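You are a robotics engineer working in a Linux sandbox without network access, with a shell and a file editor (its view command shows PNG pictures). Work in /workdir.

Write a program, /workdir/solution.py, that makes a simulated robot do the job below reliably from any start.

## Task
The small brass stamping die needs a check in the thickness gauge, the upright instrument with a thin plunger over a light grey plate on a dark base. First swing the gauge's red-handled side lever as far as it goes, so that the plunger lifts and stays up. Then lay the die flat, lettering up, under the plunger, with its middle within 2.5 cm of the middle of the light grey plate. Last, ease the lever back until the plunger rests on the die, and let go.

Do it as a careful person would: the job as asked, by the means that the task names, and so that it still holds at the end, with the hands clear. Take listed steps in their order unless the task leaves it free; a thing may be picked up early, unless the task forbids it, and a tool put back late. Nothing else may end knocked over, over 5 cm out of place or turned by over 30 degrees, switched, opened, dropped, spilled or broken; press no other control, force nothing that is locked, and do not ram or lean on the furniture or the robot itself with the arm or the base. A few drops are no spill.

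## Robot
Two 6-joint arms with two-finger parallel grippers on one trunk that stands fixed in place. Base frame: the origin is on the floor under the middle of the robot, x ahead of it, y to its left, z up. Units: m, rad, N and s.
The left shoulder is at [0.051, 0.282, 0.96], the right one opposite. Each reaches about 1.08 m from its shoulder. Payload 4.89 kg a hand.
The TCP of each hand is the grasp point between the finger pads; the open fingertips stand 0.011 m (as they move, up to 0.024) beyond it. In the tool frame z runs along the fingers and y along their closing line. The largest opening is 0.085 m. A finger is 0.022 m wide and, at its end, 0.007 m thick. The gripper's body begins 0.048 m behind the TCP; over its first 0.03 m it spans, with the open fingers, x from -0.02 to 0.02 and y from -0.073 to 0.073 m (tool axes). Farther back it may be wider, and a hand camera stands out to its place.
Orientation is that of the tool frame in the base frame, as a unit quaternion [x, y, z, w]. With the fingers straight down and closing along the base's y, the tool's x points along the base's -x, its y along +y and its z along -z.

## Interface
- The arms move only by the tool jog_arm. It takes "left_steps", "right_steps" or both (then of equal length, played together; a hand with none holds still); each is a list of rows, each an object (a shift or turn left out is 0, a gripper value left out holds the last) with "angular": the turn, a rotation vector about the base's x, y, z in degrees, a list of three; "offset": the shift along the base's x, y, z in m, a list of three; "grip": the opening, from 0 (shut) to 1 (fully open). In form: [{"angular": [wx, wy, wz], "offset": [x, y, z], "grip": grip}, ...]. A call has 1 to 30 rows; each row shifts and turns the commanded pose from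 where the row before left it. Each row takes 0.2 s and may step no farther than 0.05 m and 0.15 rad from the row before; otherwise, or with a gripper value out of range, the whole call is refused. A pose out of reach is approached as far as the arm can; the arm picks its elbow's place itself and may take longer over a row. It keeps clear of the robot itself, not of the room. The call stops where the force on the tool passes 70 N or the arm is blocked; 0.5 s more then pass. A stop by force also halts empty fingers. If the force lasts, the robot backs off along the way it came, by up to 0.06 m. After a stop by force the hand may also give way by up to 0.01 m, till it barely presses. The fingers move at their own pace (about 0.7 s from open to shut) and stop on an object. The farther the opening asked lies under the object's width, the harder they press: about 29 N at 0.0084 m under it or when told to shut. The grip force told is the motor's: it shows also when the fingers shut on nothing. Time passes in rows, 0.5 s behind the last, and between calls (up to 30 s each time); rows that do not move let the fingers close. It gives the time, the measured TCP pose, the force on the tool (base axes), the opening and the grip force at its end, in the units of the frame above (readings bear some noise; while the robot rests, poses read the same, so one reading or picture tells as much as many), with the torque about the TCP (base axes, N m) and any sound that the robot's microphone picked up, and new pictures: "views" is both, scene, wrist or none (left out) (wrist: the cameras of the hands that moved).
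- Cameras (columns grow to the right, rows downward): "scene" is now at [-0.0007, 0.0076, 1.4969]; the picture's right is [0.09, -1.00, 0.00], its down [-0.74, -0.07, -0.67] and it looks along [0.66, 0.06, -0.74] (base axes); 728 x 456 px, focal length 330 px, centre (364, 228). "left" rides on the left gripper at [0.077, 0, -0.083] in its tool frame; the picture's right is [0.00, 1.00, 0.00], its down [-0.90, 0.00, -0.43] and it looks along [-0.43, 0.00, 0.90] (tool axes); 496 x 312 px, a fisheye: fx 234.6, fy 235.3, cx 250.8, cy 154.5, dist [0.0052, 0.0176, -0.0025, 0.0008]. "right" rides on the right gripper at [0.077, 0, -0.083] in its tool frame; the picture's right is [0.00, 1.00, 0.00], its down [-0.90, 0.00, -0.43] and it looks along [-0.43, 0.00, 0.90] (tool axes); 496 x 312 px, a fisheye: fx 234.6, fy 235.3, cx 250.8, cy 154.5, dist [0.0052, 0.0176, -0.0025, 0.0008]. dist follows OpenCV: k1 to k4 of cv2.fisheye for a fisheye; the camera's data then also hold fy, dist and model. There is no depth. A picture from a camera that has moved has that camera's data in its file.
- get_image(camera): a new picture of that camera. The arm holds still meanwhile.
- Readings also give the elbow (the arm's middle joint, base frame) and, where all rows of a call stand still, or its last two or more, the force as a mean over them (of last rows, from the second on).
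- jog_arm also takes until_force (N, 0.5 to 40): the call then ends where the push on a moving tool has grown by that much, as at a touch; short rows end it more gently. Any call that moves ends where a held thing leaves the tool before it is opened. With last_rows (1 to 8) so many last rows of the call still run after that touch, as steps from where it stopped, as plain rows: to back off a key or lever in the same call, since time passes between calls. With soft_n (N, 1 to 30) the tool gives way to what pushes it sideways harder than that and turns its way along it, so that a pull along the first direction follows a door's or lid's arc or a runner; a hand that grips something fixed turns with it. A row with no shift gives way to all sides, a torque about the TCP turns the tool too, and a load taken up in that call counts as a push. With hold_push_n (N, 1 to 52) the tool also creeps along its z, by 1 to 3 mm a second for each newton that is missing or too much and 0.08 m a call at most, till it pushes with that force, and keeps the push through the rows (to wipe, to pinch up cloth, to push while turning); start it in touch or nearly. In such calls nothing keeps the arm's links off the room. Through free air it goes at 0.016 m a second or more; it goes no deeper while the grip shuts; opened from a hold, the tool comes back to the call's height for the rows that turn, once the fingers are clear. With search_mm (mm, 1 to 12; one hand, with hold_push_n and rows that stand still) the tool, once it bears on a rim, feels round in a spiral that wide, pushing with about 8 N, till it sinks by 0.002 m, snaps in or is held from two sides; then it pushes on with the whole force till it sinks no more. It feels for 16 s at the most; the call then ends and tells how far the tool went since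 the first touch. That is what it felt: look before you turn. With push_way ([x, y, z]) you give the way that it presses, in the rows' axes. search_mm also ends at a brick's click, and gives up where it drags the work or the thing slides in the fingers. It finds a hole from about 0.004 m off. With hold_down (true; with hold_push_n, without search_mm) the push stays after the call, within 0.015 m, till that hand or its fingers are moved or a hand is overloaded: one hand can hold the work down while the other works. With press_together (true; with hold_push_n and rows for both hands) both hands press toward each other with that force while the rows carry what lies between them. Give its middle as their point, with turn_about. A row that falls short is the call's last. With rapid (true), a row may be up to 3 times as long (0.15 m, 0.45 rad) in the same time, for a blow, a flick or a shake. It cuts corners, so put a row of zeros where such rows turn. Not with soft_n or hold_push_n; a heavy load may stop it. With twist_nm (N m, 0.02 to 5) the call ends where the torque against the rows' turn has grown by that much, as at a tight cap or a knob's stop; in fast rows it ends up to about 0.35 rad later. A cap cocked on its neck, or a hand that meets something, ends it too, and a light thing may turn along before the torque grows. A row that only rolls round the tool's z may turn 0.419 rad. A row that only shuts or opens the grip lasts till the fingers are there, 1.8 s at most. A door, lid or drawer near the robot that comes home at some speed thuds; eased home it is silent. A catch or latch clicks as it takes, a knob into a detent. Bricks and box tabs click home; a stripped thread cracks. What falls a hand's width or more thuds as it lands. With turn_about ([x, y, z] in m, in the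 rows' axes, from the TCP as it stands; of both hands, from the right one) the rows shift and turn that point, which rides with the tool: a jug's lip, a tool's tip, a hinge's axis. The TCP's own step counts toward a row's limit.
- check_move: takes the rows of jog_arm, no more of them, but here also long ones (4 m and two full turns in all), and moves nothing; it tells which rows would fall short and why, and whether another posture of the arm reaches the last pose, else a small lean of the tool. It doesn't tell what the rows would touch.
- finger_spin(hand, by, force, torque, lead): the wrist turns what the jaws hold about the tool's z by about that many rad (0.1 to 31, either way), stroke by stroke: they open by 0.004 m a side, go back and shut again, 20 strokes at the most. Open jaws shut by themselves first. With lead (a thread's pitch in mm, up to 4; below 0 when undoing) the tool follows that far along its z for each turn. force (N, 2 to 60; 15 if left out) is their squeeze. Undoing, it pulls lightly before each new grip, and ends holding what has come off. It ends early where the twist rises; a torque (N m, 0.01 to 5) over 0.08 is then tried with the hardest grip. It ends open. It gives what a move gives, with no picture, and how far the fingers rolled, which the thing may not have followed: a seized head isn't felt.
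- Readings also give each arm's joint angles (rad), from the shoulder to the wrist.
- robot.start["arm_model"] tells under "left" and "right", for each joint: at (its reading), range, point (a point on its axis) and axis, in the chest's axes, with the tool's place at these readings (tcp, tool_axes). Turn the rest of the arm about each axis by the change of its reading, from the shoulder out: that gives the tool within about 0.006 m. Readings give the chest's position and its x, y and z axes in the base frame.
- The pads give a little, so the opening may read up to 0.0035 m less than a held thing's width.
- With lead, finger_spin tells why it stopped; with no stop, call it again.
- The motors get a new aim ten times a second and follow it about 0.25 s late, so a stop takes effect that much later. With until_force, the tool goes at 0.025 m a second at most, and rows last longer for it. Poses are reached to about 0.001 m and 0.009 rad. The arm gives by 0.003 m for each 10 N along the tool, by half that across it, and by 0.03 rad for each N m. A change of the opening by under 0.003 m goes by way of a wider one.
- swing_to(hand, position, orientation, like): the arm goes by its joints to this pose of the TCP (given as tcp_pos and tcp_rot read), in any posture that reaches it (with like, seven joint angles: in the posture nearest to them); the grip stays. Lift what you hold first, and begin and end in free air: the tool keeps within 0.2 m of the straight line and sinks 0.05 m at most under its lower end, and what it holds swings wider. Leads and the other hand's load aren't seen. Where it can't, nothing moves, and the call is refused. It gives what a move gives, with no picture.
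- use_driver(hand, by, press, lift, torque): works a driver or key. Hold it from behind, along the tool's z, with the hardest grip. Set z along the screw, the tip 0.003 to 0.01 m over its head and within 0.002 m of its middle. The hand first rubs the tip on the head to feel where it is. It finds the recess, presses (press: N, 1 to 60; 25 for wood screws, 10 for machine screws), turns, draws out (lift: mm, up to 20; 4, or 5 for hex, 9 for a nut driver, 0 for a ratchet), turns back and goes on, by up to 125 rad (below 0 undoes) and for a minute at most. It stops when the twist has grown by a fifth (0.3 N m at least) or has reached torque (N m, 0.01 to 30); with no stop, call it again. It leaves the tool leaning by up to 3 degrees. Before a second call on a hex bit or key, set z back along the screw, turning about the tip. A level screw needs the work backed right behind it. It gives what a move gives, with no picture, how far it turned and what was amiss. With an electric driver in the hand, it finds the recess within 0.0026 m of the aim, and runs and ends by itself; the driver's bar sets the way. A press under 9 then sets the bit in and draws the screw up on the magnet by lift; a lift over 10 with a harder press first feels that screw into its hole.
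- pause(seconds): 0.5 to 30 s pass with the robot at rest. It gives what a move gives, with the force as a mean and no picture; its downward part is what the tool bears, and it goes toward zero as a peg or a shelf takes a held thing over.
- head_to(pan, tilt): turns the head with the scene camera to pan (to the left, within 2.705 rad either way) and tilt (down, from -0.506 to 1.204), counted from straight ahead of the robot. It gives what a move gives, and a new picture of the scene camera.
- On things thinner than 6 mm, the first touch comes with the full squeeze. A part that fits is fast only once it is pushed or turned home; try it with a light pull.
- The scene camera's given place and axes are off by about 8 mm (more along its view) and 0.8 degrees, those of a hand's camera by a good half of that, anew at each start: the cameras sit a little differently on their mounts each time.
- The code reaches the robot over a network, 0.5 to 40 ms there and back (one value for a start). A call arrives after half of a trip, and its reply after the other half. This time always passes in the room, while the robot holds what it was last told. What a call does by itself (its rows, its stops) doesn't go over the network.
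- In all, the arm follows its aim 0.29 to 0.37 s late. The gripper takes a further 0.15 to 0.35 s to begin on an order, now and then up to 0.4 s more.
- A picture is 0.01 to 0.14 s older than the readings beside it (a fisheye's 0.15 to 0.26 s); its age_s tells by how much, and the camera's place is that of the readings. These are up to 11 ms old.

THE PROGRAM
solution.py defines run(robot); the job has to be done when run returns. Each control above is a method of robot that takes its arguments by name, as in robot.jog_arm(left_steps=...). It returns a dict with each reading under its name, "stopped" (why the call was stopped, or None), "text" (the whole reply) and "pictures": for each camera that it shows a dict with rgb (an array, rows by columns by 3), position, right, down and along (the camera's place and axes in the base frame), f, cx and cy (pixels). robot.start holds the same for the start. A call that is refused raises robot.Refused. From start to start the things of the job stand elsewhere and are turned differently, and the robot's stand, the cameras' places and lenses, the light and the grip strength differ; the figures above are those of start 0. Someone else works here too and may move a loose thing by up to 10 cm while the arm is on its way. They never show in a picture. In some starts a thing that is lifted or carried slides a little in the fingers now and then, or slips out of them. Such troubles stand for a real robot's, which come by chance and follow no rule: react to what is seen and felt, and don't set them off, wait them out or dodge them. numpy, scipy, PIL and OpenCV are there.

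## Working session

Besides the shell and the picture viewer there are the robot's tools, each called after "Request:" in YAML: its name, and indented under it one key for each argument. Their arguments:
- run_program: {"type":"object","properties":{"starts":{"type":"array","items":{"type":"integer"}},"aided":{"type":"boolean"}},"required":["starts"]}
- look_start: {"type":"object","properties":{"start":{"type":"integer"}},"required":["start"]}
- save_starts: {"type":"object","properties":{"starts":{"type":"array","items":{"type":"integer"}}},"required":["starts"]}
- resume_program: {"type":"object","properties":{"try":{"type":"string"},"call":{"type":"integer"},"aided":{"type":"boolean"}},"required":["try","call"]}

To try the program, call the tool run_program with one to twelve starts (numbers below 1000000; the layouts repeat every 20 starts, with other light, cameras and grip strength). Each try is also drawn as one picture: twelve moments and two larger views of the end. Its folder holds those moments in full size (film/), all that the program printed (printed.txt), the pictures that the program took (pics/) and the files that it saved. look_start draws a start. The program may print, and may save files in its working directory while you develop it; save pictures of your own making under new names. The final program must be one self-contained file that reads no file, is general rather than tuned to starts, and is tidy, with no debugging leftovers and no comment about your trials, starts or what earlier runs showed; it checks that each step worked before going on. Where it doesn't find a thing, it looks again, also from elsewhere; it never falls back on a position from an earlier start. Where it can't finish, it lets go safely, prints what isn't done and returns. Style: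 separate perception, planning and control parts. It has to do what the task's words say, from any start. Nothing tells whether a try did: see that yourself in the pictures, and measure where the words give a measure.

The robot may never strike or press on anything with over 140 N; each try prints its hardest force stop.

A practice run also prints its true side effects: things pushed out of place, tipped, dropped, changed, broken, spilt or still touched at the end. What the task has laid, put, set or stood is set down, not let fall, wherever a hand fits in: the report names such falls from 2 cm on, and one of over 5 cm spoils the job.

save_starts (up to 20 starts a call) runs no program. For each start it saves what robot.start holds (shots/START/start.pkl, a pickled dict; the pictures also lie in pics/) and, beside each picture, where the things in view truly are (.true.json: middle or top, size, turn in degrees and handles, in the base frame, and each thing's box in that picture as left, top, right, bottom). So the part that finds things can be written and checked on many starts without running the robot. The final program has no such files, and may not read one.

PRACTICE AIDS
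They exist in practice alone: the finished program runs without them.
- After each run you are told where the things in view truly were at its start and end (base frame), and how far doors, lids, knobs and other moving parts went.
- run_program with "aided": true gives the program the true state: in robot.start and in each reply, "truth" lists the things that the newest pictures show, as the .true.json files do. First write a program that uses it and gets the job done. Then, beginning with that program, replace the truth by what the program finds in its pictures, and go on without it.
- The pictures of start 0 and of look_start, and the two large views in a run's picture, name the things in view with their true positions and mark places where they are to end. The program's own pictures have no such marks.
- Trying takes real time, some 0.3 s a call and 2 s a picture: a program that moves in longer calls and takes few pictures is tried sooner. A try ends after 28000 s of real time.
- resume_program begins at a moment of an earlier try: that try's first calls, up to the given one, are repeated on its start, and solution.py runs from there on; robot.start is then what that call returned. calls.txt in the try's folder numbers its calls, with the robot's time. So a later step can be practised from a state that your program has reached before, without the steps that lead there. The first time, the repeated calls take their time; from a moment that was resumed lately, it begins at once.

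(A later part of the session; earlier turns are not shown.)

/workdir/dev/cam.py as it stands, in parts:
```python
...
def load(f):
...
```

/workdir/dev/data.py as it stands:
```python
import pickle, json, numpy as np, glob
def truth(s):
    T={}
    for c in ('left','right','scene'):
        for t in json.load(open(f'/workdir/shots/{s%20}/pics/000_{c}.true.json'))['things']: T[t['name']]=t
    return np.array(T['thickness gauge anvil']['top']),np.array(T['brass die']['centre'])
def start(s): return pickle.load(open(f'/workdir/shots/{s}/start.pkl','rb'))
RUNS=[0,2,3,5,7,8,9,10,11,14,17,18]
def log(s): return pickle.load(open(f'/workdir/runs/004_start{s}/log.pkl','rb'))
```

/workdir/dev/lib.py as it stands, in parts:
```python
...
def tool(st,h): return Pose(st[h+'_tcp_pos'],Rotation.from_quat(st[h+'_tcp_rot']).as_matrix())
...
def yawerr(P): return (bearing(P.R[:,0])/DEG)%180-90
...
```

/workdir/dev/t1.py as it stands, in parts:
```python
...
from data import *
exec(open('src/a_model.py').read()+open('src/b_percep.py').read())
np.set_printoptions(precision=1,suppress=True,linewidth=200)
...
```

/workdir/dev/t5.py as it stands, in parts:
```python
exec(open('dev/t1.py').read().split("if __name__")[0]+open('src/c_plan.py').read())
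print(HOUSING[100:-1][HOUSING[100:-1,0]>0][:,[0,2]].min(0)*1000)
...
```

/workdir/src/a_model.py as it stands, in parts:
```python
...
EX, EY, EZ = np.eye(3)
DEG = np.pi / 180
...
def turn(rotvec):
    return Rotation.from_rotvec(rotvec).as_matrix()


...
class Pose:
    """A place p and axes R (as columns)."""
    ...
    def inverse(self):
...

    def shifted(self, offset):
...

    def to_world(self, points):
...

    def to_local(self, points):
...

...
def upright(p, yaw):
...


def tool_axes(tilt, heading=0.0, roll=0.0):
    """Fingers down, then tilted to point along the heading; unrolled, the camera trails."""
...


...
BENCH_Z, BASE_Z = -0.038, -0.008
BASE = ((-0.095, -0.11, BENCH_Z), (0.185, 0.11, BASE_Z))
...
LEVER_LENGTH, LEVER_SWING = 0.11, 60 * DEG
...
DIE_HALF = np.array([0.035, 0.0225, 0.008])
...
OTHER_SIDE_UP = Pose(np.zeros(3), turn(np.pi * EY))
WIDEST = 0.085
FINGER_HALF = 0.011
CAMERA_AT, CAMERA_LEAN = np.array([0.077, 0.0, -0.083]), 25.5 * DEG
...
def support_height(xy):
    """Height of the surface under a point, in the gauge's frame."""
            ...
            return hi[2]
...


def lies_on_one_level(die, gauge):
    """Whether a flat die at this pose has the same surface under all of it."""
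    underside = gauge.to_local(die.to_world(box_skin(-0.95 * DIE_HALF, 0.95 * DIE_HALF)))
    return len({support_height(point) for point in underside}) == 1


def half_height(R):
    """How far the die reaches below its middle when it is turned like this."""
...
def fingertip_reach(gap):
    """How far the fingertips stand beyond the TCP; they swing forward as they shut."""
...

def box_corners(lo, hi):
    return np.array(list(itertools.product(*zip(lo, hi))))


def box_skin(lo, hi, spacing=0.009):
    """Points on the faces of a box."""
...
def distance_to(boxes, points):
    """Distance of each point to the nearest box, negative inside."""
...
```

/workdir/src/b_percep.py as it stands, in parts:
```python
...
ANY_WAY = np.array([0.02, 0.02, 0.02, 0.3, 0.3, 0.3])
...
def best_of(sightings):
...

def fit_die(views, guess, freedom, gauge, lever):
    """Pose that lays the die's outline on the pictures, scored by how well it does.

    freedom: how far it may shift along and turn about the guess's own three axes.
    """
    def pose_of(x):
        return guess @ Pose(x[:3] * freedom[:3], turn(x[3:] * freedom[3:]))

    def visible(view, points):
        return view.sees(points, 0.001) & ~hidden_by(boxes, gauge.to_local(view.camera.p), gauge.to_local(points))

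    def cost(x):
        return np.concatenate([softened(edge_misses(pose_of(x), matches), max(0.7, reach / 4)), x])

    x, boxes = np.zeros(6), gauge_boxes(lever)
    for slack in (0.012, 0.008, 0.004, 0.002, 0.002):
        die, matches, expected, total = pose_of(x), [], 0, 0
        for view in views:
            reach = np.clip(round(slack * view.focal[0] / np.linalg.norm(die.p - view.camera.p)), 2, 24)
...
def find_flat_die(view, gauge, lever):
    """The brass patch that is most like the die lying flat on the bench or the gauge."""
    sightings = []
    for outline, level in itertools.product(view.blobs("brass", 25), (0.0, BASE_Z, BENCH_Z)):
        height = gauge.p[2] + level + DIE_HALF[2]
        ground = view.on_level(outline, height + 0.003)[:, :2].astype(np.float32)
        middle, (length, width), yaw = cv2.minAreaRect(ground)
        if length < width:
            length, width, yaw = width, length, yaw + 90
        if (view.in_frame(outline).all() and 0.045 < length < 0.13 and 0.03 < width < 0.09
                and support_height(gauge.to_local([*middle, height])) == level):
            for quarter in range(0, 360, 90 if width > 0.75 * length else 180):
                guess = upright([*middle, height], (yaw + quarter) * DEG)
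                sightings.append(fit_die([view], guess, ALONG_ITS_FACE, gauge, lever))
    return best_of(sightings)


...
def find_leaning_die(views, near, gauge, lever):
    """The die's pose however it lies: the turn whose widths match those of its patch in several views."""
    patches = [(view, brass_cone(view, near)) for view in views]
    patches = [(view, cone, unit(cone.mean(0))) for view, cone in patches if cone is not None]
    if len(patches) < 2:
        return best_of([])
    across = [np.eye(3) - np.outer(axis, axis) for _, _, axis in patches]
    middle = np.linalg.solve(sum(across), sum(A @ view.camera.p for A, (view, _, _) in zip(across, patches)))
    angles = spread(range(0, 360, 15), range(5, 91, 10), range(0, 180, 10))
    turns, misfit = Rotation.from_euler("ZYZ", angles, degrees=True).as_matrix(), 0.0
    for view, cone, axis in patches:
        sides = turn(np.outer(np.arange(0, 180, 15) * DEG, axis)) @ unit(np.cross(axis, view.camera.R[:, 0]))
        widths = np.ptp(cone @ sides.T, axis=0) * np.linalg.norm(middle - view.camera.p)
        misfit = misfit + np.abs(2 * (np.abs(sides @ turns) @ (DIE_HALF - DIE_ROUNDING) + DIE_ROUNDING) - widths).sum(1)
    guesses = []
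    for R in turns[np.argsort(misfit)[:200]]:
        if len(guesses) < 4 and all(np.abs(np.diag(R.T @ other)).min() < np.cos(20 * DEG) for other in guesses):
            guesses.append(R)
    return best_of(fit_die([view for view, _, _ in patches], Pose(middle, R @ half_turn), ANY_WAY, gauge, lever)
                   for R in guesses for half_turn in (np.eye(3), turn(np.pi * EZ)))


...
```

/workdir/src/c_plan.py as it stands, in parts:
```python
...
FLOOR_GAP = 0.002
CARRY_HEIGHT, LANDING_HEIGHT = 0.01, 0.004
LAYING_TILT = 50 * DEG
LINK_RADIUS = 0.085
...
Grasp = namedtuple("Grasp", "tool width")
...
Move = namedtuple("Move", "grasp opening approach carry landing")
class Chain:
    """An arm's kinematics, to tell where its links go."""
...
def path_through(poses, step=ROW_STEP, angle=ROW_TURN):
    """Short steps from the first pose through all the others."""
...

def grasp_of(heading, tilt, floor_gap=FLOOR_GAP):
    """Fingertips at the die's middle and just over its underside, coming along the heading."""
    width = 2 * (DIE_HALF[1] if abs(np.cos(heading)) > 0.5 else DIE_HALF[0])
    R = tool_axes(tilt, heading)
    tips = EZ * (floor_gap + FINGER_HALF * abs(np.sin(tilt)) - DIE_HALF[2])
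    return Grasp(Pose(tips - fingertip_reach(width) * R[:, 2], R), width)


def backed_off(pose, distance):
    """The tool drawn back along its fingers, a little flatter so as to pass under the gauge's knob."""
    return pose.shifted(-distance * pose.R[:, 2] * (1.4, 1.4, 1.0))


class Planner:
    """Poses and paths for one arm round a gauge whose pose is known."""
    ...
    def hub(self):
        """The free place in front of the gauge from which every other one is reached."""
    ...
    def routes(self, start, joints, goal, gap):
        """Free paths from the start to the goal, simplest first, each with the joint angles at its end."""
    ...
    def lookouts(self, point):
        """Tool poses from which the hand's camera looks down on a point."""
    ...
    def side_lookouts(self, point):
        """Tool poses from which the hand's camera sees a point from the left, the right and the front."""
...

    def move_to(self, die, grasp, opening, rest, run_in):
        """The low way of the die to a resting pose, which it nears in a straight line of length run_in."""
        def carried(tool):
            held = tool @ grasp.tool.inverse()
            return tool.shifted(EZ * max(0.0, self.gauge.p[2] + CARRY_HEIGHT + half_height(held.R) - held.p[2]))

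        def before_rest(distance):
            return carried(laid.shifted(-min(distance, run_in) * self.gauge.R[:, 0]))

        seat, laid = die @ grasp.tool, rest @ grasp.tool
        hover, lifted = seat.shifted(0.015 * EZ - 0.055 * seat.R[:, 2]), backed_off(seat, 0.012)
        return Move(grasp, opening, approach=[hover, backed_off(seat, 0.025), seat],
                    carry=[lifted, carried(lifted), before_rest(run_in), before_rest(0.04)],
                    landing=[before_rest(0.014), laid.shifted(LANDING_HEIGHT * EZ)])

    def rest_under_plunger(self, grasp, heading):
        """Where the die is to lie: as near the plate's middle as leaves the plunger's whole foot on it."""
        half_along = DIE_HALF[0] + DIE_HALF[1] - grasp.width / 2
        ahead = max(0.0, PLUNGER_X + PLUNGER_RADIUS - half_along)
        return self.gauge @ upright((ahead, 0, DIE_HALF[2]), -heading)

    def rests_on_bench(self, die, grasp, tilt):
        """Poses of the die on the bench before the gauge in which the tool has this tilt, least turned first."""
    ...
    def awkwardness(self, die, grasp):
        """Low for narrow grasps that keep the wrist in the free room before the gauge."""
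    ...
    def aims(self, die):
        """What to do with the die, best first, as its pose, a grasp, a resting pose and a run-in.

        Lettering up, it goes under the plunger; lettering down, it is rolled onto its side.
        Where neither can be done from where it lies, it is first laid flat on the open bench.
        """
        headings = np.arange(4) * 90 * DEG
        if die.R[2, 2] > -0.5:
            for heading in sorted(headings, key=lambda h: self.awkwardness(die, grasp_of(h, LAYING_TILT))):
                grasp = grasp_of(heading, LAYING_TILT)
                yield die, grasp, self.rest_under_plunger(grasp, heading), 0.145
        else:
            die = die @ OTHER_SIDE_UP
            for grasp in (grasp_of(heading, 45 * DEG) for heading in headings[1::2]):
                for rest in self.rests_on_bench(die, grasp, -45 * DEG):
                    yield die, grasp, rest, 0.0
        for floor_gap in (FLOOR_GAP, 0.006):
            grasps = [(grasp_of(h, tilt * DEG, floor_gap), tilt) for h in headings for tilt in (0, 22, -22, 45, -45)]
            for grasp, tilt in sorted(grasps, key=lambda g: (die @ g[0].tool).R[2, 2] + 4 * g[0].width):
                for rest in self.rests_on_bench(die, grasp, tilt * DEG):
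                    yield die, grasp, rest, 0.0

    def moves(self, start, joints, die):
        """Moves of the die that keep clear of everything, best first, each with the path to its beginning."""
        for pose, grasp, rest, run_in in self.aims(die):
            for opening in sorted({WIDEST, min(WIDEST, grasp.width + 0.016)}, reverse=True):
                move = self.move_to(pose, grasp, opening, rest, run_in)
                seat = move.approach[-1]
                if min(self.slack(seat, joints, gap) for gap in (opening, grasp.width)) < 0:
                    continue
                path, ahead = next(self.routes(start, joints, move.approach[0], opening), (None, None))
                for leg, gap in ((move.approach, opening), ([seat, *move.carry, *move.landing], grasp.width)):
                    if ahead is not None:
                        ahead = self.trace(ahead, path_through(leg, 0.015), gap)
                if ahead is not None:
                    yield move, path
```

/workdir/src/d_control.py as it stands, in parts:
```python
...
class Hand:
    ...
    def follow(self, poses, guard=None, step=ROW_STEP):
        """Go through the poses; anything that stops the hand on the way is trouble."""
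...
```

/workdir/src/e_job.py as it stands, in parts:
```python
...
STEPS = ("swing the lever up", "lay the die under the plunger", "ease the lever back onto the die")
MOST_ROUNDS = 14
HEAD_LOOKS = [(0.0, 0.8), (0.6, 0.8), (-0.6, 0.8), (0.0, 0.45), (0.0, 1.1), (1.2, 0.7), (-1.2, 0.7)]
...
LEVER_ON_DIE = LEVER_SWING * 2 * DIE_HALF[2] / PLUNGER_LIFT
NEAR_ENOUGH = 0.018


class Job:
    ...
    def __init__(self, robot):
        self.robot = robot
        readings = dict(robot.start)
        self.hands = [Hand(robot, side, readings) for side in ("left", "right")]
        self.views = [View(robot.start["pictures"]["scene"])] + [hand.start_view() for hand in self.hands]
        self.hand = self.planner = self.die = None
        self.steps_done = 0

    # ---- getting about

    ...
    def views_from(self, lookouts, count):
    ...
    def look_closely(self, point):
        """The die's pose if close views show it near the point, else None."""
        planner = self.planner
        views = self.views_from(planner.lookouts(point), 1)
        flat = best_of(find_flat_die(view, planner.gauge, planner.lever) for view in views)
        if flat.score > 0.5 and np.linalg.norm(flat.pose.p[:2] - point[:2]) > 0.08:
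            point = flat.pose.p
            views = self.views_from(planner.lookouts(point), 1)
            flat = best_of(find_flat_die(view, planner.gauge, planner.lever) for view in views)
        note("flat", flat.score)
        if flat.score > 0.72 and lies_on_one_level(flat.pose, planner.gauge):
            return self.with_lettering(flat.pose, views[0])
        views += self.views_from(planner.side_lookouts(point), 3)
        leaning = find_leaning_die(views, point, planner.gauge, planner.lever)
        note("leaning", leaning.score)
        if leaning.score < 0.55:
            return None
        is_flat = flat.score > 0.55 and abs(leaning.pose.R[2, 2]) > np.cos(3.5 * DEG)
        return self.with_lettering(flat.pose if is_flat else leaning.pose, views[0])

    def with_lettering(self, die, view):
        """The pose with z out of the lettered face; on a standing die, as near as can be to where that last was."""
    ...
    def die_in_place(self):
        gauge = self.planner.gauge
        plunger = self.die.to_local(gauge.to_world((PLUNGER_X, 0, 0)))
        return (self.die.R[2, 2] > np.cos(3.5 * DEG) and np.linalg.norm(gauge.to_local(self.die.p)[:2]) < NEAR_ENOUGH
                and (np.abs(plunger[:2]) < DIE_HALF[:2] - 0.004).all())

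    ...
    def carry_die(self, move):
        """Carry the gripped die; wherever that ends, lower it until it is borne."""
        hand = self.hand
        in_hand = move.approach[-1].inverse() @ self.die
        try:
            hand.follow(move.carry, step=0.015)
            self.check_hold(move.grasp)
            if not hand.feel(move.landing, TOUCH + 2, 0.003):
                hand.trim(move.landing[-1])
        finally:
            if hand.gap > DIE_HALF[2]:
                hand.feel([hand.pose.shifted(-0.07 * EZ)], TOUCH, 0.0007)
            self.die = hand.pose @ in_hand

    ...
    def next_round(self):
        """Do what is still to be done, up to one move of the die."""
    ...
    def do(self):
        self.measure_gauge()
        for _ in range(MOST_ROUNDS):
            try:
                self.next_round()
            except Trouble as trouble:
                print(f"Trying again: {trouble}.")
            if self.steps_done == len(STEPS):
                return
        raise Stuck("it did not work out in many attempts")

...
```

Request:
run_program:
  starts: [13,15,19,12,16]
  aided: true

```text
start 13: the program ran to its end; ended at 282 s after 172 calls; force stops 0; side effects: none; picture: runs/008_start13/film.png
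truly, at the start (base frame, m): thickness gauge lifting lever middle [0.75, 0.099, 1.0], turned to -0.0 degrees (shut 0.0, open 60.0); brass die middle [0.53, 0.284, 0.808], turned -90.0 degrees; thickness gauge anvil top [0.755, 0.18, 0.838], turned -90.0 degrees
truly, at the end (base frame, m): thickness gauge lifting lever middle [0.757, 0.099, 1.03], turned to 23.7 degrees (shut 0.0, open 60.0); brass die middle [0.757, 0.181, 0.846], turned 180.0 degrees; thickness gauge anvil top [0.755, 0.18, 0.838], turned -90.0 degrees; thickness gauge power switch middle [0.727, 0.18, 0.99], turned to 0.0 degrees (shut 0.0, open 90.0); thickness gauge foot middle [0.775, 0.18, 0.909], slid to 0.0158 (shut 0.0, open 0.04); board coupon middle [0.555, -0.012, 0.801], turned -92.0 degrees; board coupon middle [0.655, -0.012, 0.801], turned -90.0 degrees; board coupon middle [0.455, -0.012, 0.801], turned -93.0 degrees
truly, parts that move: thickness gauge lifting lever turns from 0 (shut) to 60 (open) degrees: -0 at the start, -0 to 60 on the way, 23.7 at the end; thickness gauge power switch turns from 0 (shut) to 90 (open) degrees: 0 at the start, 0 to 0 on the way, 0 at the end; thickness gauge foot slides from 0 (shut) to 40 (open) mm: -0 at the start, -0 to 40 on the way, 15.8 at the end; counting scale power switch turns from 0 (shut) to 90 (open) degrees: 0 at the start, 0 to 0 on the way, 0 at the end
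Trying again: dropped on purpose.
STOP stopped in row 14 (left hand): the held thing left the tool; the commanded pose is now the measured one
Trying again: stopped in row 14 (left hand): the held thing left the tool.
STOP stopped in row 21 (left hand): the held thing left the tool; the commanded pose is now the measured one
Trying again: stopped in row 21 (left hand): the held thing left the tool.
STOP stopped in row 13 (left hand): the held thing left the tool; the commanded pose is now the measured one
Trying again: stopped in row 13 (left hand): the held thing left the tool.
STOP stopped in row 8 (left hand): the held thing left the tool; the commanded pose is now the measured one
Trying again: stopped in row 8 (left hand): the held thing left the tool.
Done: the plunger rests on the die.

start 15: the program ran to its end; ended at 219 s after 127 calls; force stops 0; side effects: none; picture: runs/008_start15/film.png
truly, at the start (base frame, m): thickness gauge lifting lever middle [0.75, 0.099, 1.0], turned to -0.0 degrees (shut 0.0, open 60.0); brass die middle [0.546, 0.231, 0.808], turned -90.0 degrees; thickness gauge anvil top [0.755, 0.18, 0.838], turned -90.0 degrees; thickness gauge power switch middle [0.727, 0.18, 0.99], turned to 0.0 degrees (shut 0.0, open 90.0)
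truly, at the end (base frame, m): thickness gauge lifting lever middle [0.757, 0.099, 1.03], turned to 23.7 degrees (shut 0.0, open 60.0); brass die middle [0.755, 0.179, 0.846], turned 179.0 degrees; thickness gauge anvil top [0.755, 0.18, 0.838], turned -90.0 degrees; thickness gauge power switch middle [0.727, 0.18, 0.99], turned to 0.0 degrees (shut 0.0, open 90.0); thickness gauge foot middle [0.775, 0.18, 0.909], slid to 0.0158 (shut 0.0, open 0.04); board coupon middle [0.553, -0.05, 0.801], turned -93.0 degrees; board coupon middle [0.653, -0.05, 0.801], turned -92.0 degrees; board coupon middle [0.753, -0.05, 0.801], turned -90.0 degrees
truly, parts that move: thickness gauge lifting lever turns from 0 (shut) to 60 (open) degrees: -0 at the start, -0 to 60 on the way, 23.7 at the end; thickness gauge power switch turns from 0 (shut) to 90 (open) degrees: 0 at the start, 0 to 0 on the way, 0 at the end; thickness gauge foot slides from 0 (shut) to 40 (open) mm: -0 at the start, -0 to 40 on the way, 15.8 at the end; counting scale power switch turns from 0 (shut) to 90 (open) degrees: 0 at the start, 0 to 0 on the way, 0 at the end
Trying again: dropped on purpose.
Done: the plunger rests on the die.

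start 19: the program ran to its end; ended at 235 s after 139 calls; force stops 0; side effects: none; picture: runs/008_start19/film.png
truly, at the start (base frame, m): thickness gauge lifting lever middle [0.8, 0.099, 1.0], turned to -0.0 degrees (shut 0.0, open 60.0); brass die middle [0.521, 0.141, 0.808], turned -90.0 degrees; thickness gauge anvil top [0.805, 0.18, 0.838], turned -90.0 degrees; thickness gauge power switch middle [0.777, 0.18, 0.99], turned to 0.0 degrees (shut 0.0, open 90.0)
truly, at the end (base frame, m): thickness gauge lifting lever middle [0.807, 0.099, 1.03], turned to 23.7 degrees (shut 0.0, open 60.0); brass die middle [0.814, 0.179, 0.846], turned 90.0 degrees; thickness gauge anvil top [0.805, 0.18, 0.838], turned -90.0 degrees; thickness gauge power switch middle [0.777, 0.18, 0.99], turned to 0.0 degrees (shut 0.0, open 90.0); thickness gauge foot middle [0.825, 0.18, 0.909], slid to 0.0158 (shut 0.0, open 0.04); board coupon middle [0.589, -0.05, 0.801], turned -93.0 degrees; board coupon middle [0.689, -0.05, 0.801], turned -92.0 degrees; board coupon middle [0.789, -0.05, 0.801], turned -90.0 degrees
truly, parts that move: thickness gauge lifting lever turns from 0 (shut) to 60 (open) degrees: -0 at the start, -0 to 60 on the way, 23.7 at the end; thickness gauge power switch turns from 0 (shut) to 90 (open) degrees: 0 at the start, 0 to 0 on the way, 0 at the end; thickness gauge foot slides from 0 (shut) to 40 (open) mm: -0 at the start, -0 to 40 on the way, 15.8 at the end; counting scale power switch turns from 0 (shut) to 90 (open) degrees: 0 at the start, 0 to 0 on the way, 0 at the end
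Trying again: dropped on purpose.
Trying again: the die is no longer where it was seen.
Done: the plunger rests on the die.

start 12: the program ran to its end; ended at 294 s after 176 calls; force stops 0; side effects: none; picture: runs/008_start12/film.png
truly, at the start (base frame, m): thickness gauge lifting lever middle [0.8, 0.149, 1.0], turned to -0.0 degrees (shut 0.0, open 60.0); brass die middle [0.46, 0.216, 0.808], turned -90.0 degrees; thickness gauge anvil top [0.805, 0.23, 0.838], turned -90.0 degrees
truly, at the end (base frame, m): thickness gauge lifting lever middle [0.807, 0.149, 1.03], turned to 23.7 degrees (shut 0.0, open 60.0); brass die middle [0.805, 0.231, 0.846], turned 0.0 degrees; thickness gauge anvil top [0.805, 0.23, 0.838], turned -90.0 degrees; thickness gauge power switch middle [0.777, 0.23, 0.99], turned to 0.0 degrees (shut 0.0, open 90.0); thickness gauge foot middle [0.825, 0.23, 0.909], slid to 0.0158 (shut 0.0, open 0.04); board coupon middle [0.605, -0.048, 0.801], turned -92.0 degrees; board coupon middle [0.505, -0.048, 0.801], turned -93.0 degrees; board coupon middle [0.705, -0.048, 0.801], turned -90.0 degrees
truly, parts that move: thickness gauge lifting lever turns from 0 (shut) to 60 (open) degrees: -0 at the start, -0 to 60 on the way, 23.7 at the end; thickness gauge power switch turns from 0 (shut) to 90 (open) degrees: 0 at the start, 0 to 0 on the way, 0 at the end; thickness gauge foot slides from 0 (shut) to 40 (open) mm: -0 at the start, -0 to 40 on the way, 15.8 at the end; counting scale power switch turns from 0 (shut) to 90 (open) degrees: 0 at the start, 0 to 0 on the way, 0 at the end
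Trying again: dropped on purpose.
STOP stopped in row 9 (left hand): the held thing left the tool; the commanded pose is now the measured one
Trying again: stopped in row 9 (left hand): the held thing left the tool.
STOP stopped in row 17 (left hand): the held thing left the tool; the commanded pose is now the measured one
Trying again: stopped in row 17 (left hand): the held thing left the tool.
Done: the plunger rests on the die.

start 16: the program ran to its end; ended at 188 s after 108 calls; force stops 0; side effects: none; picture: runs/008_start16/film.png
truly, at the start (base frame, m): thickness gauge lifting lever middle [0.9, 0.098, 1.0], turned to -0.0 degrees (shut 0.0, open 60.0); brass die middle [0.664, 0.097, 0.808], turned -90.0 degrees; thickness gauge anvil top [0.905, 0.18, 0.838], turned -90.0 degrees
truly, at the end (base frame, m): thickness gauge lifting lever middle [0.907, 0.098, 1.03], turned to 23.7 degrees (shut 0.0, open 60.0); brass die middle [0.912, 0.179, 0.846], turned 90.0 degrees; thickness gauge anvil top [0.905, 0.18, 0.838], turned -90.0 degrees; thickness gauge power switch middle [0.877, 0.18, 0.99], turned to 0.0 degrees (shut 0.0, open 90.0); thickness gauge foot middle [0.925, 0.18, 0.909], slid to 0.0158 (shut 0.0, open 0.04); board coupon middle [0.705, -0.154, 0.801], turned -92.0 degrees; board coupon middle [0.805, -0.154, 0.801], turned -90.0 degrees
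truly, parts that move: thickness gauge lifting lever turns from 0 (shut) to 60 (open) degrees: -0 at the start, -0 to 60 on the way, 23.7 at the end; thickness gauge power switch turns from 0 (shut) to 90 (open) degrees: 0 at the start, 0 to 0 on the way, 0 at the end; thickness gauge foot slides from 0 (shut) to 40 (open) mm: -0 at the start, -0 to 40 on the way, 15.8 at the end; counting scale power switch turns from 0 (shut) to 90 (open) degrees: 0 at the start, 0 to 0 on the way, 0 at the end
Trying again: dropped on purpose.
Done: the plunger rests on the die.
```

```bash
cd /workdir; cat > dev/tr.py <<'EOF'
import sys,pickle,numpy as np,re
for r in sys.argv[1:]:
    L,g=pickle.load(open(f'runs/{r}/log.pkl','rb')); print('==',r)
    last=None
    for l in open(f'runs/{r}/jog.txt').read().split('\n'):
        if l.startswith('LOOK'):
            i=int(l.split()[1])
            for t in L[i][3] or []:
                if t['name']=='brass die':
                    c=(tuple(np.round((np.array(t['centre'])-g[0])*1000).astype(int).tolist()),t['yaw'],t['tilt'])
                    if c!=last: print('  TRUE',i,*c)
                    last=c
        elif l.startswith('#'):
            if not re.match('# (lever|gauge)',l):
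                l=re.sub(r'-?\d+\.\d*(e-\d+)?',lambda m:'%.3g'%round(float(m.group(0)),3),l); print(' ',re.sub(' +',' ',l[2:]))
        elif 'left the' in l or ('stopped' in l and ' 3.0 ' not in l):
            p=np.array(eval(re.search(r'p=(\[.*?\])',l).group(1)))
            print('  STOP',l[:16],np.round((p-g[0])*1000),re.search('gap=\S+',l).group(0),re.search(r'row \d+',l).group(0),'lost' if 'left the' in l else 'force', l[l.rfind('['):] if 'sound' in l else '')
EOF
python dev/tr.py 008_start13 008_start12 008_start19
```

```text
== 008_start13
  TRUE 0 (-226, 103, -30) -90.0 0
  flat 0.92
  die [-0.226 0.103 -0.03 ] 89.7 [-0 -0e+00 1e+00]
  move [ 0.004 0.766 -0.643] 0.045 0.085 [-0.017 -0 0.029] [ 0.766 -0.001 -0.643]
  confirm 1 [ 0.001 -0 -0]
  TRUE 7 (-126, 2, -13) 180.0 30
  flat 0.886
  leaning 0.892
  die [-0.125 0.003 -0.014] -0.049 [-0.5 -0.011 0.866 ]
  move [ 0.139 0.011 -0.99] 0.045 0.085 [-0.21 0.008 -0.007] [-0.001 -0.375 -0.927]
  confirm 0.832 [ 0 -0.001 -0]
  STOP 120.6 l n=20  p= [-178.    8.   43.] gap=0.0002 row 14 lost 
  TRUE 12 (-145, 79, -30) -129.0 180
  flat 1
  die [-0.144 0.08 -0.03] 50.7 [-0 -0 -1]
  move [ 0.547 -0.448 -0.707] 0.07 0.085 [-0.21 -0.013 0] [ 0.001 0.707 -0.707]
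  confirm 0.957 [-0.001 0.002 0]
  STOP 152.4 l n=21  p= [-211.  -14.   45.] gap=0.0000 row 21 lost 
  TRUE 15 (-159, -46, -30) 129.0 0
  flat 1
  die [-0.158 -0.045 -0.03] -49.8 [ 0 -0 1e+00]
  move [ 0.494 -0.585 -0.643] 0.045 0.085 [-0.017 -0 0.029] [ 0.766 -0.001 -0.643]
  confirm 0.87 [ 0.001 0 -0]
  STOP 179.3 l n=21  p= [-164.   -3.   35.] gap=0.0001 row 13 lost 
  TRUE 17 (-163, -28, -30) 146.0 0
  flat 1
  die [-0.162 -0.028 -0.03 ] 147 [ 0 -0e+00 1e+00]
  move [ 0.64 -0.421 -0.643] 0.045 0.085 [-0.017 -0 0.029] [ 0.766 -0.001 -0.643]
  confirm 0.739 [-0 -0 -0]
  STOP 204.6 l n=18  p= [-177.   -6.   35.] gap=0.0002 row 8 lost 
  TRUE 19 (-171, -20, -30) 145.0 0
  flat 1
  die [-0.17 -0.019 -0.03] -34.4 [ 0e+00 -0 1e+00]
  move [ 0.632 -0.433 -0.643] 0.045 0.085 [-0.017 -0 0.029] [ 0.766 -0.001 -0.643]
  confirm 0.87 [ 0.001 -0 -0]
  TRUE 21 (1, 0, 8) 180.0 0
  flat 0.891
  die [0.002 0.001 0.008] -180 [ 0 -0e+00 1e+00]
  confirm 0.751 [-0 0 -0 ]
== 008_start12
  TRUE 0 (-345, -15, -30) -90.0 0
  flat 0.92
  die [-0.345 -0.016 -0.03 ] 89.7 [-0 0e+00 1e+00]
  move [ 0.766 -0.004 -0.643] 0.07 0.085 [-0.006 -0 0.025] [ 0.766 -0.004 -0.643]
  confirm 1 [-0 0.001 -0.001]
  TRUE 7 (-169, 14, -30) -74.0 180
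  flat 1
  die [-0.169 0.014 -0.03 ] 106 [ 0 0 -1]
  move [ 0.679 0.197 -0.707] 0.07 0.085 [-0.21 0.013 0] [-0.004 -0.707 -0.707]
  confirm 1 [-0 0.002 -0]
  TRUE 9 (-210, 0, -16) 0.0 90
  flat 0.222
  leaning 0.898
  die [-0.21 0 -0.016] 179 [-0.02 -1 0.013]
  move [-0.004 0.633 -0.774] 0.07 0.085 [-0.006 -0 0.025] [ 0.766 -0.004 -0.643]
  confirm 0.935 [ 0.001 0.001 -0]
  STOP 165.8 l n=30  p= [-201.  -19.   45.] gap=0.0001 row 9 lost 
  TRUE 15 (-200, -11, -16) 1.0 90
  flat 0.099
  leaning 0.922
  die [-0.2 -0.01 -0.016] 180 [-0.006 -1 0.024]
  move [-0.004 0.624 -0.781] 0.07 0.085 [-0.006 -0 0.025] [ 0.766 -0.004 -0.643]
  confirm 0.842 [ 0.001 0.002 -0]
  STOP 211.6 l n=30  p= [-169.  -10.   37.] gap=0.0000 row 17 lost 
  TRUE 20 (-143, 37, -30) 69.0 0
  flat 1
  die [-0.142 0.037 -0.03 ] -111 [0 0 1]
  move [ 0.272 0.716 -0.643] 0.045 0.061 [-0.017 0 0.029] [ 0.766 -0.004 -0.643]
  confirm 0.761 [-0.001 0 -0]
  TRUE 22 (0, 0, 8) 0.0 0
  flat 0.957
  die [0 0.001 0.008] 180 [0 0e+00 1e+00]
  confirm 0.83 [-0 0 -0 ]
== 008_start19
  TRUE 0 (-285, -38, -31) -90.0 0
  flat 0.891
  die [-0.284 -0.04 -0.03] -90.2 [0 0 1]
  move [ 0.766 -0.003 -0.643] 0.07 0.085 [-0.006 -0 0.025] [ 0.766 -0.004 -0.643]
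  confirm 0.543 [-0.001 -0.002 -0.001]
  TRUE 7 (-164, -1, -31) -80.0 180
  flat 1
  die [-0.163 -0.003 -0.03 ] 99.6 [ 0 0 -1]
  move [ 0.697 0.118 -0.707] 0.07 0.085 [-0.21 0.013 0] [-0.003 -0.707 -0.707]
  TRUE 8 (-174, 57, -31) -80.0 180
  confirm 0 [-0.006 0.001 0 ]
  flat 0.957
  die [-0.173 0.056 -0.03 ] 99.8 [-0 -0 -1]
  move [ 0.697 0.12 -0.707] 0.07 0.085 [-0.21 0.013 0] [-0.003 -0.707 -0.707]
  confirm 1 [ 0 0 -0 ]
  TRUE 11 (-210, -1, -17) 0.0 90
  flat 0.065
  leaning 0.984
  die [-0.209 -0.002 -0.016] -180 [ 0.002 -1 -0.018]
  move [-0.01 0.657 -0.754 ] 0.07 0.085 [-0.006 -0 0.025] [ 0.766 -0.004 -0.643]
  confirm 1 [ 0.001 -0.001 -0]
  TRUE 17 (8, 0, 7) 90.0 0
  flat 1
  die [ 0.008 -0.001 0.008] -89.9 [ 0 -0e+00 1e+00]
  confirm 0.862 [ 0 0.001 -0 ]/workdir/dev/tr.py:18: SyntaxWarning: invalid escape sequence '\S'
  print('  STOP',l[:16],np.round((p-g[0])*1000),re.search('gap=\S+',l).group(0),re.search(r'row \d+',l).group(0),'lost' if 'left the' in l else 'force', l[l.rfind('['):] if 'sound' in l else '')
```

```bash
cd /workdir; sed -i 's/re.search(.gap=\\S+.,l)/re.search(r"gap=\\S+",l)/' dev/tr.py; python - <<'EOF'
s=open('src/c_plan.py').read()
s=s.replace("CARRY_HEIGHT, LANDING_HEIGHT = 0.01, 0.004\n","OVER_BENCH, OVER_PLATE, LANDING_HEIGHT = 0.018, 0.012, 0.004\n")
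a=s.index('def grasp_of'); b=s.index('def backed_off')
s=s[:a]+'''def grasp_of(heading, tilt, floor_gap=FLOOR_GAP, setback=0.0):
    """Fingertips just over the die's underside, at its middle or a share of the way to its near end."""
    length, width = 2 * DIE_HALF[:2] if abs(np.cos(heading)) > 0.5 else 2 * DIE_HALF[1::-1]
    R = tool_axes(tilt, heading)
    tips = turn(heading * EZ) @ (-setback * length / 2, 0, floor_gap + FINGER_HALF * abs(np.sin(tilt)) - DIE_HALF[2])
    return Grasp(Pose(tips - fingertip_reach(width) * R[:, 2], R), width)


'''+s[b:]
a=s.index('    def move_to'); b=s.index('    def rest_under_plunger')
s=s[:a]+'''    def carried(self, tool, grasp):
        """The tool at the height that holds the die a little over the bench or, near the gauge, over the plate."""
        held = tool @ grasp.tool.inverse()
        low_parts = self.gauge.to_local([held.p, tool.to_world(CAMERA_AT)]) * (1, 1, 0) + BASE_Z * EZ
        off_base = distance_to(np.array([BASE]), low_parts).min()
        underside = np.interp(off_base, (0.045, 0.075), (OVER_PLATE, BENCH_Z + OVER_BENCH))
        return tool.shifted(EZ * (self.gauge.p[2] + underside + half_height(held.R) - held.p[2]))

    def move_to(self, die, grasp, opening, rest, run_in):
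        """The low way of the die to a resting pose, which it nears in a straight line of length run_in."""
        def before_rest(distance):
            return laid.shifted(-min(distance, run_in) * self.gauge.R[:, 0])

        seat, laid = die @ grasp.tool, rest @ grasp.tool
        hover, lifted = seat.shifted(0.015 * EZ - 0.055 * seat.R[:, 2]), backed_off(seat, 0.012)
        track = [lifted, *path_through([lifted, before_rest(run_in), before_rest(0.04)], 0.02)]
        return Move(grasp, opening, approach=[hover, backed_off(seat, 0.025), seat],
                    carry=[lifted, *(self.carried(pose, grasp) for pose in track)],
                    landing=[self.carried(before_rest(0.014), grasp), laid.shifted(LANDING_HEIGHT * EZ)])

'''+s[b:]
a=s.index("        headings = np.arange(4)"); b=s.index('    def moves(')
s=s[:a]+'''        headings = np.arange(4) * 90 * DEG
        if die.R[2, 2] > -0.5:
            handiest = sorted(headings, key=lambda h: self.awkwardness(die, grasp_of(h, LAYING_TILT)))
            for setback, heading in itertools.product((0.0, 0.45), handiest):
                grasp = grasp_of(heading, LAYING_TILT, setback=setback)
                yield die, grasp, self.rest_under_plunger(grasp, heading), 0.145
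        else:
            die = die @ OTHER_SIDE_UP
            for grasp in sorted((grasp_of(h, 45 * DEG) for h in headings[1::2]), key=lambda g: self.awkwardness(die, g)):
                for rest in self.rests_on_bench(die, grasp, -45 * DEG):
                    yield die, grasp, rest, 0.0
        for pose, floor_gap in itertools.product((die, die @ OTHER_SIDE_UP), (FLOOR_GAP, 0.006)):
            grasps = [(grasp_of(h, tilt * DEG, floor_gap), tilt) for h in headings for tilt in (0, 22, -22, 45, -45)]
            for grasp, tilt in sorted(grasps, key=lambda g: (pose @ g[0].tool).R[2, 2] + 4 * g[0].width):
                for rest in self.rests_on_bench(pose, grasp, tilt * DEG):
                    yield pose, grasp, rest, 0.0

'''+s[b:]
open('src/c_plan.py','w').write(s)

s=open('src/a_model.py').read()
s=s.replace('''    """Whether a flat die at this pose has the same surface under all of it."""
    underside = gauge.to_local(die.to_world(box_skin(-0.95 * DIE_HALF, 0.95 * DIE_HALF)))
    return len({support_height(point) for point in underside}) == 1''','''    """Whether the same surface lies under all of the die and a little way round it."""
    around = gauge.to_local(die.to_world(box_skin(-DIE_HALF - 0.01, DIE_HALF + 0.01)))
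    return len({support_height(point) for point in around}) == 1''')
s=s.replace('''def box_corners(lo, hi):
    return np.array(list(itertools.product(*zip(lo, hi))))


''','')
open('src/a_model.py','w').write(s)

s=open('src/b_percep.py').read()
s=s.replace('''def fit_die(views, guess, freedom, gauge, lever):
    """Pose that lays the die's outline on the pictures, scored by how well it does.

    freedom: how far it may shift along and turn about the guess's own three axes.
    """
''','''def fit_die(views, guess, freedom, gauge, lever):
    """Pose that lays the die's outline on the pictures, with its label on either side.

    freedom: how far it may shift along and turn about the guess's own three axes.
    """
    return best_of(fit_outline(views, guess @ upright(np.zeros(3), yaw), freedom, gauge, lever) for yaw in (0, np.pi))


def fit_outline(views, guess, freedom, gauge, lever):
    """Pull the outline onto the brass edges near it; scored by the share of it that they bear out."""
''')
s=s.replace("for quarter in range(0, 360, 90 if width > 0.75 * length else 180):","for quarter in (0, 90) if width > 0.75 * length else (0,):")
s=s.replace('''    return best_of(fit_die([view for view, _, _ in patches], Pose(middle, R @ half_turn), ANY_WAY, gauge, lever)
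                   for R in guesses for half_turn in (np.eye(3), turn(np.pi * EZ)))''','''    return best_of(fit_die([view for view, _, _ in patches], Pose(middle, R), ANY_WAY, gauge, lever) for R in guesses)''')
open('src/b_percep.py','w').write(s)

s=open('src/e_job.py').read()
s=s.replace("MOST_ROUNDS = 14","MOST_ROUNDS = 30")
s=s.replace("        self.steps_done = 0\n\n    # ---- getting","        self.steps_done, self.troubled = 0, False\n\n    # ---- getting")
s=s.replace('''        if flat.score > 0.72 and lies_on_one_level(flat.pose, planner.gauge):
            return self.with_lettering(flat.pose, views[0])
        views += self.views_from(planner.side_lookouts(point), 3)
        leaning = find_leaning_die(views, point, planner.gauge, planner.lever)
        note("leaning", leaning.score)
        if leaning.score < 0.55:
            return None
        is_flat = flat.score > 0.55 and abs(leaning.pose.R[2, 2]) > np.cos(3.5 * DEG)
        return self.with_lettering(flat.pose if is_flat else leaning.pose, views[0])
''','''        die = flat.pose if flat.score > 0.6 else None
        if self.troubled or flat.score < 0.75 or not lies_on_one_level(die, planner.gauge):
            views += self.views_from(planner.side_lookouts(point), 3)
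            leaning = find_leaning_die(views, point, planner.gauge, planner.lever)
            note("leaning", leaning.score, leaning.pose and leaning.pose.R[:, 2])
            if leaning.score > 0.55 and (die is None or abs(leaning.pose.R[2, 2]) < LEVEL):
                die = leaning.pose
        return die and self.with_lettering(die, views[0])
''')
s=s.replace("NEAR_ENOUGH = 0.018\n","NEAR_ENOUGH, LEVEL = 0.018, np.cos(3.5 * DEG)\n").replace("self.die.R[2, 2] > np.cos(3.5 * DEG)","self.die.R[2, 2] > LEVEL")
s=s.replace('''                self.next_round()
            except Trouble as trouble:
                print(f"Trying again: {trouble}.")
''','''                self.next_round()
                self.troubled = False
            except Trouble as trouble:
                print(f"Trying again: {trouble}.")
                self.troubled = True
''')
s=s.replace("hand.follow(move.carry, step=0.015)","hand.follow(move.carry, step=0.028)")
open('src/e_job.py','w').write(s)
EOF
cat >> dev/lib.py <<'EOF'
def box_corners(lo, hi): return np.array(list(itertools.product(*zip(lo, hi))))
def note(*a): pass
EOF
cat > dev/t9.py <<'EOF'
# planner coverage over random flat die poses
exec(open('dev/lib.py').read())
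rng=np.random.default_rng(int(sys.argv[1])); N=int(sys.argv[2]); res={}
for n in range(N):
    s=rng.integers(20); A,D=truth(s); d=start(s)
    ch=Chain(d['arm_model']['left'],Pose(d['chest position'],np.array(d['chest axes']).T))
    P=Planner(ch,upright(A,0)); P.lever=LEVER_SWING
    path,q=next(P.routes(tool(d,'left'),np.array(d['left_joint angles']),P.hub(),WIDEST))
    while True:
        a=rng.uniform(0,2*np.pi); p=D+rng.uniform(0.03,0.1)*np.array([np.cos(a),np.sin(a),0])
        die=upright(p,np.pi/2+rng.uniform(-0.6,0.6))
        if distance_to(np.array([BASE]),P.gauge.to_local(die.to_world(box_skin(-DIE_HALF,DIE_HALF)))).min()>0.002 and p[0]>0.28: break
    lk=None
    for l in P.lookouts(p):
        r=next(P.routes(P.hub(),q,l,WIDEST),None)
        if r: lk,q=l,r[1]; break
    t=time.time(); m=next(P.moves(lk,q,die),None) if lk else None
    kind='nolook' if lk is None else 'none' if m is None else 'direct' if m[0].landing[-1].p[2]>A[2]+0.015 else 'stage'
    res[kind]=res.get(kind,0)+1
    if kind!='direct' or time.time()-t>3: print(s,(p-A)[:2]*1000,round(yawerr(die)),kind,'%.1fs'%(time.time()-t))
print(res)
EOF
python dev/t9.py 0 120 & python dev/t9.py 1 120; wait
```

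```text
{'direct': 120}
{'direct': 120}
```

```bash
cd /workdir; cat > dev/t10.py <<'EOF'
# planner coverage over tumbled die poses, following the moves to the end
exec(open('dev/lib.py').read())
rng=np.random.default_rng(int(sys.argv[1])); N=int(sys.argv[2]); res={}
skin=box_skin(-DIE_HALF+0.0005,DIE_HALF-0.0005,0.003)
def drop(xy,R):
    pts=skin@R.T+[*xy,0]; h=np.array([support_height(p) for p in pts]); gap=pts[:,2]-h
    return Pose([*xy,-gap.min()+0.0005],R),gap-gap.min(),h
def sample(kind):
    while True:
        yaw=turn(EZ*rng.uniform(0,2*np.pi)); flip=turn(EX*np.pi*rng.integers(2))
        xy=np.array([rng.uniform(-0.2,-0.1),rng.uniform(-0.12,0.12)])
        if kind=='down': R=yaw@turn(EX*np.pi)
        if kind=='side': R=yaw@turn(EX*np.pi/2)
        if kind=='end': R=yaw@turn(EY*np.pi/2)
        if kind=='lean':
            R=turn(EY*-rng.uniform(20,70)*DEG)@turn(EZ*(rng.integers(4)*np.pi/2+rng.normal()*0.1))@flip; xy[0]=rng.uniform(-0.135,-0.1); xy[1]*=0.5
        if kind=='plate':
            R=turn(EY*-rng.uniform(6,16)*DEG)@turn(EZ*(rng.integers(4)*np.pi/2+rng.normal()*0.15)); xy=np.array([rng.uniform(-0.09,-0.055),rng.normal()*0.01])
        if kind=='onplate':
            R=turn(EZ*(rng.integers(4)*np.pi/2+rng.normal()*0.15)); xy=np.array([rng.uniform(-0.055,0.025),rng.normal()*0.012])
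        die,gap,h=drop(xy,R)
        if kind in('lean','plate'):
            if len(set(h[gap<0.002]))==2: return die
        elif kind=='onplate' or (h==BENCH_Z).all(): return die
for n in range(N):
  for kind in ('down','side','end','lean','plate','onplate'):
    s=rng.integers(20); A,D=truth(s); d=start(s)
    ch=Chain(d['arm_model']['left'],Pose(d['chest position'],np.array(d['chest axes']).T))
    P=Planner(ch,upright(A,0)); P.lever=LEVER_SWING
    path,q0=next(P.routes(tool(d,'left'),np.array(d['left_joint angles']),P.hub(),WIDEST))
    die=first=P.gauge@sample(kind); seq=''; t=time.time()
    for k in range(6):
        for l in P.lookouts(die.p):
            r=next(P.routes(P.hub(),q0,l,WIDEST),None)
            if r: lk,q=l,r[1]; break
        m=next(P.moves(lk,q,die),None)
        if m is None: seq+='X'; break
        m=m[0]; die=(m.landing[-1]@m.approach[-1].inverse()@die).shifted(-LANDING_HEIGHT*EZ)
        if die.p[2]>A[2]: seq+='D'; break
        seq+='s' if abs(die.R[2,2])<0.5 else 'f' if die.R[2,2]>0 else 'd'
    res[kind,seq]=res.get((kind,seq),0)+1
    if seq[-1]!='D' or time.time()-t>8: print(s,kind,(first.p-A)*1000,np.round(first.R[:,0],2).tolist(),np.round(first.R[:,2],2).tolist(),seq,'%.1fs'%(time.time()-t))
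print(sorted(res.items()))
EOF
python dev/t10.py 0 25 & python dev/t10.py 1 25; wait
```

```text
16 end [-184.9   -4.3   -3. ] [0.0, -0.0, -1.0] [0.97, -0.23, 0.0] dsD 9.7s
16 end [-156.7  -54.4   -3. ] [0.0, -0.0, -1.0] [0.65, -0.76, 0.0] dsD 21.3s
0 side [-167.1  -89.9  -15.5] [0.03, 1.0, 0.0] [1.0, -0.03, 0.0] dsD 8.1s
7 end [-127.     4.6   -3. ] [0.0, -0.0, -1.0] [0.48, -0.88, 0.0] dsD 8.4s
11 lean [-108.1   57.1   -7.8] [-0.74, 0.08, -0.66] [0.67, 0.0, -0.75] dddddd 11.3s
18 side [-131.7   68.7  -15.5] [-0.94, -0.33, 0.0] [-0.33, 0.94, 0.0] X 5.6s
13 end [-128.   -65.1   -3. ] [0.0, -0.0, -1.0] [0.83, -0.56, 0.0] dsD 12.5s
1 end [-142.   -40.6   -3. ] [0.0, -0.0, -1.0] [0.45, -0.89, 0.0] dsD 19.8s
18 end [-167.1  105.5   -3. ] [0.0, -0.0, -1.0] [0.44, -0.9, 0.0] dsD 19.8s
[(('down', 'dsD'), 3), (('down', 'sD'), 22), (('end', 'D'), 16), (('end', 'dsD'), 9), (('lean', 'D'), 3), (('lean', 'dddddd'), 1), (('lean', 'dsD'), 9), (('lean', 'fD'), 10), (('lean', 'sD'), 2), (('onplate', 'D'), 25), (('plate', 'D'), 25), (('side', 'D'), 17), (('side', 'X'), 1), (('side', 'dsD'), 7)]
12 end [-118.4 -119.3   -3. ] [0.0, -0.0, -1.0] [0.92, -0.4, 0.0] dsD 8.4s
9 side [-128.9  103.7  -15.5] [-0.86, 0.51, 0.0] [0.51, 0.86, 0.0] X 5.8s
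14 end [-113.6  115.5   -3. ] [0.0, 0.0, -1.0] [1.0, 0.09, 0.0] dsD 15.3s
5 end [-115.6  -18.2   -3. ] [0.0, -0.0, -1.0] [0.99, -0.11, 0.0] dsD 10.8s
19 lean [-119.7  -15.5  -16.3] [-0.08, -0.99, -0.06] [0.6, 0.0, -0.8] dsD 8.7s
9 lean [-108.1  -38.5   -7.9] [-0.72, 0.02, -0.69] [0.69, 0.0, -0.72] dsD 8.9s
19 end [-124.3   22.6   -3. ] [0.0, -0.0, -1.0] [0.99, -0.11, 0.0] dsD 9.8s
9 end [-155.9  -22.5   -3. ] [0.0, -0.0, -1.0] [0.57, -0.82, 0.0] dsD 17.4s
11 end [-164.3  -54.1   -3. ] [0.0, -0.0, -1.0] [0.84, -0.55, 0.0] dddddd 23.0s
6 end [-125.7  -48.8   -3. ] [0.0, -0.0, -1.0] [0.96, -0.27, 0.0] dsD 9.4s
11 lean [-104.8   34.1   -6.1] [-0.75, 0.11, -0.65] [0.65, 0.0, -0.76] dddddd 7.2s
3 end [-142.8   69.1   -3. ] [0.0, -0.0, -1.0] [0.98, -0.21, 0.0] X 16.7s
11 lean [-111.1   29.2   -9.4] [0.79, 0.08, 0.61] [0.61, -0.0, -0.79] dddddd 9.1s
[(('down', 'dsD'), 1), (('down', 'sD'), 24), (('end', 'D'), 14), (('end', 'X'), 1), (('end', 'dddddd'), 1), (('end', 'dsD'), 9), (('lean', 'D'), 2), (('lean', 'dddddd'), 2), (('lean', 'dsD'), 11), (('lean', 'fD'), 9), (('lean', 'sD'), 1), (('onplate', 'D'), 25), (('plate', 'D'), 25), (('side', 'D'), 13), (('side', 'X'), 1), (('side', 'dsD'), 10), (('side', 'fD'), 1)]
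```

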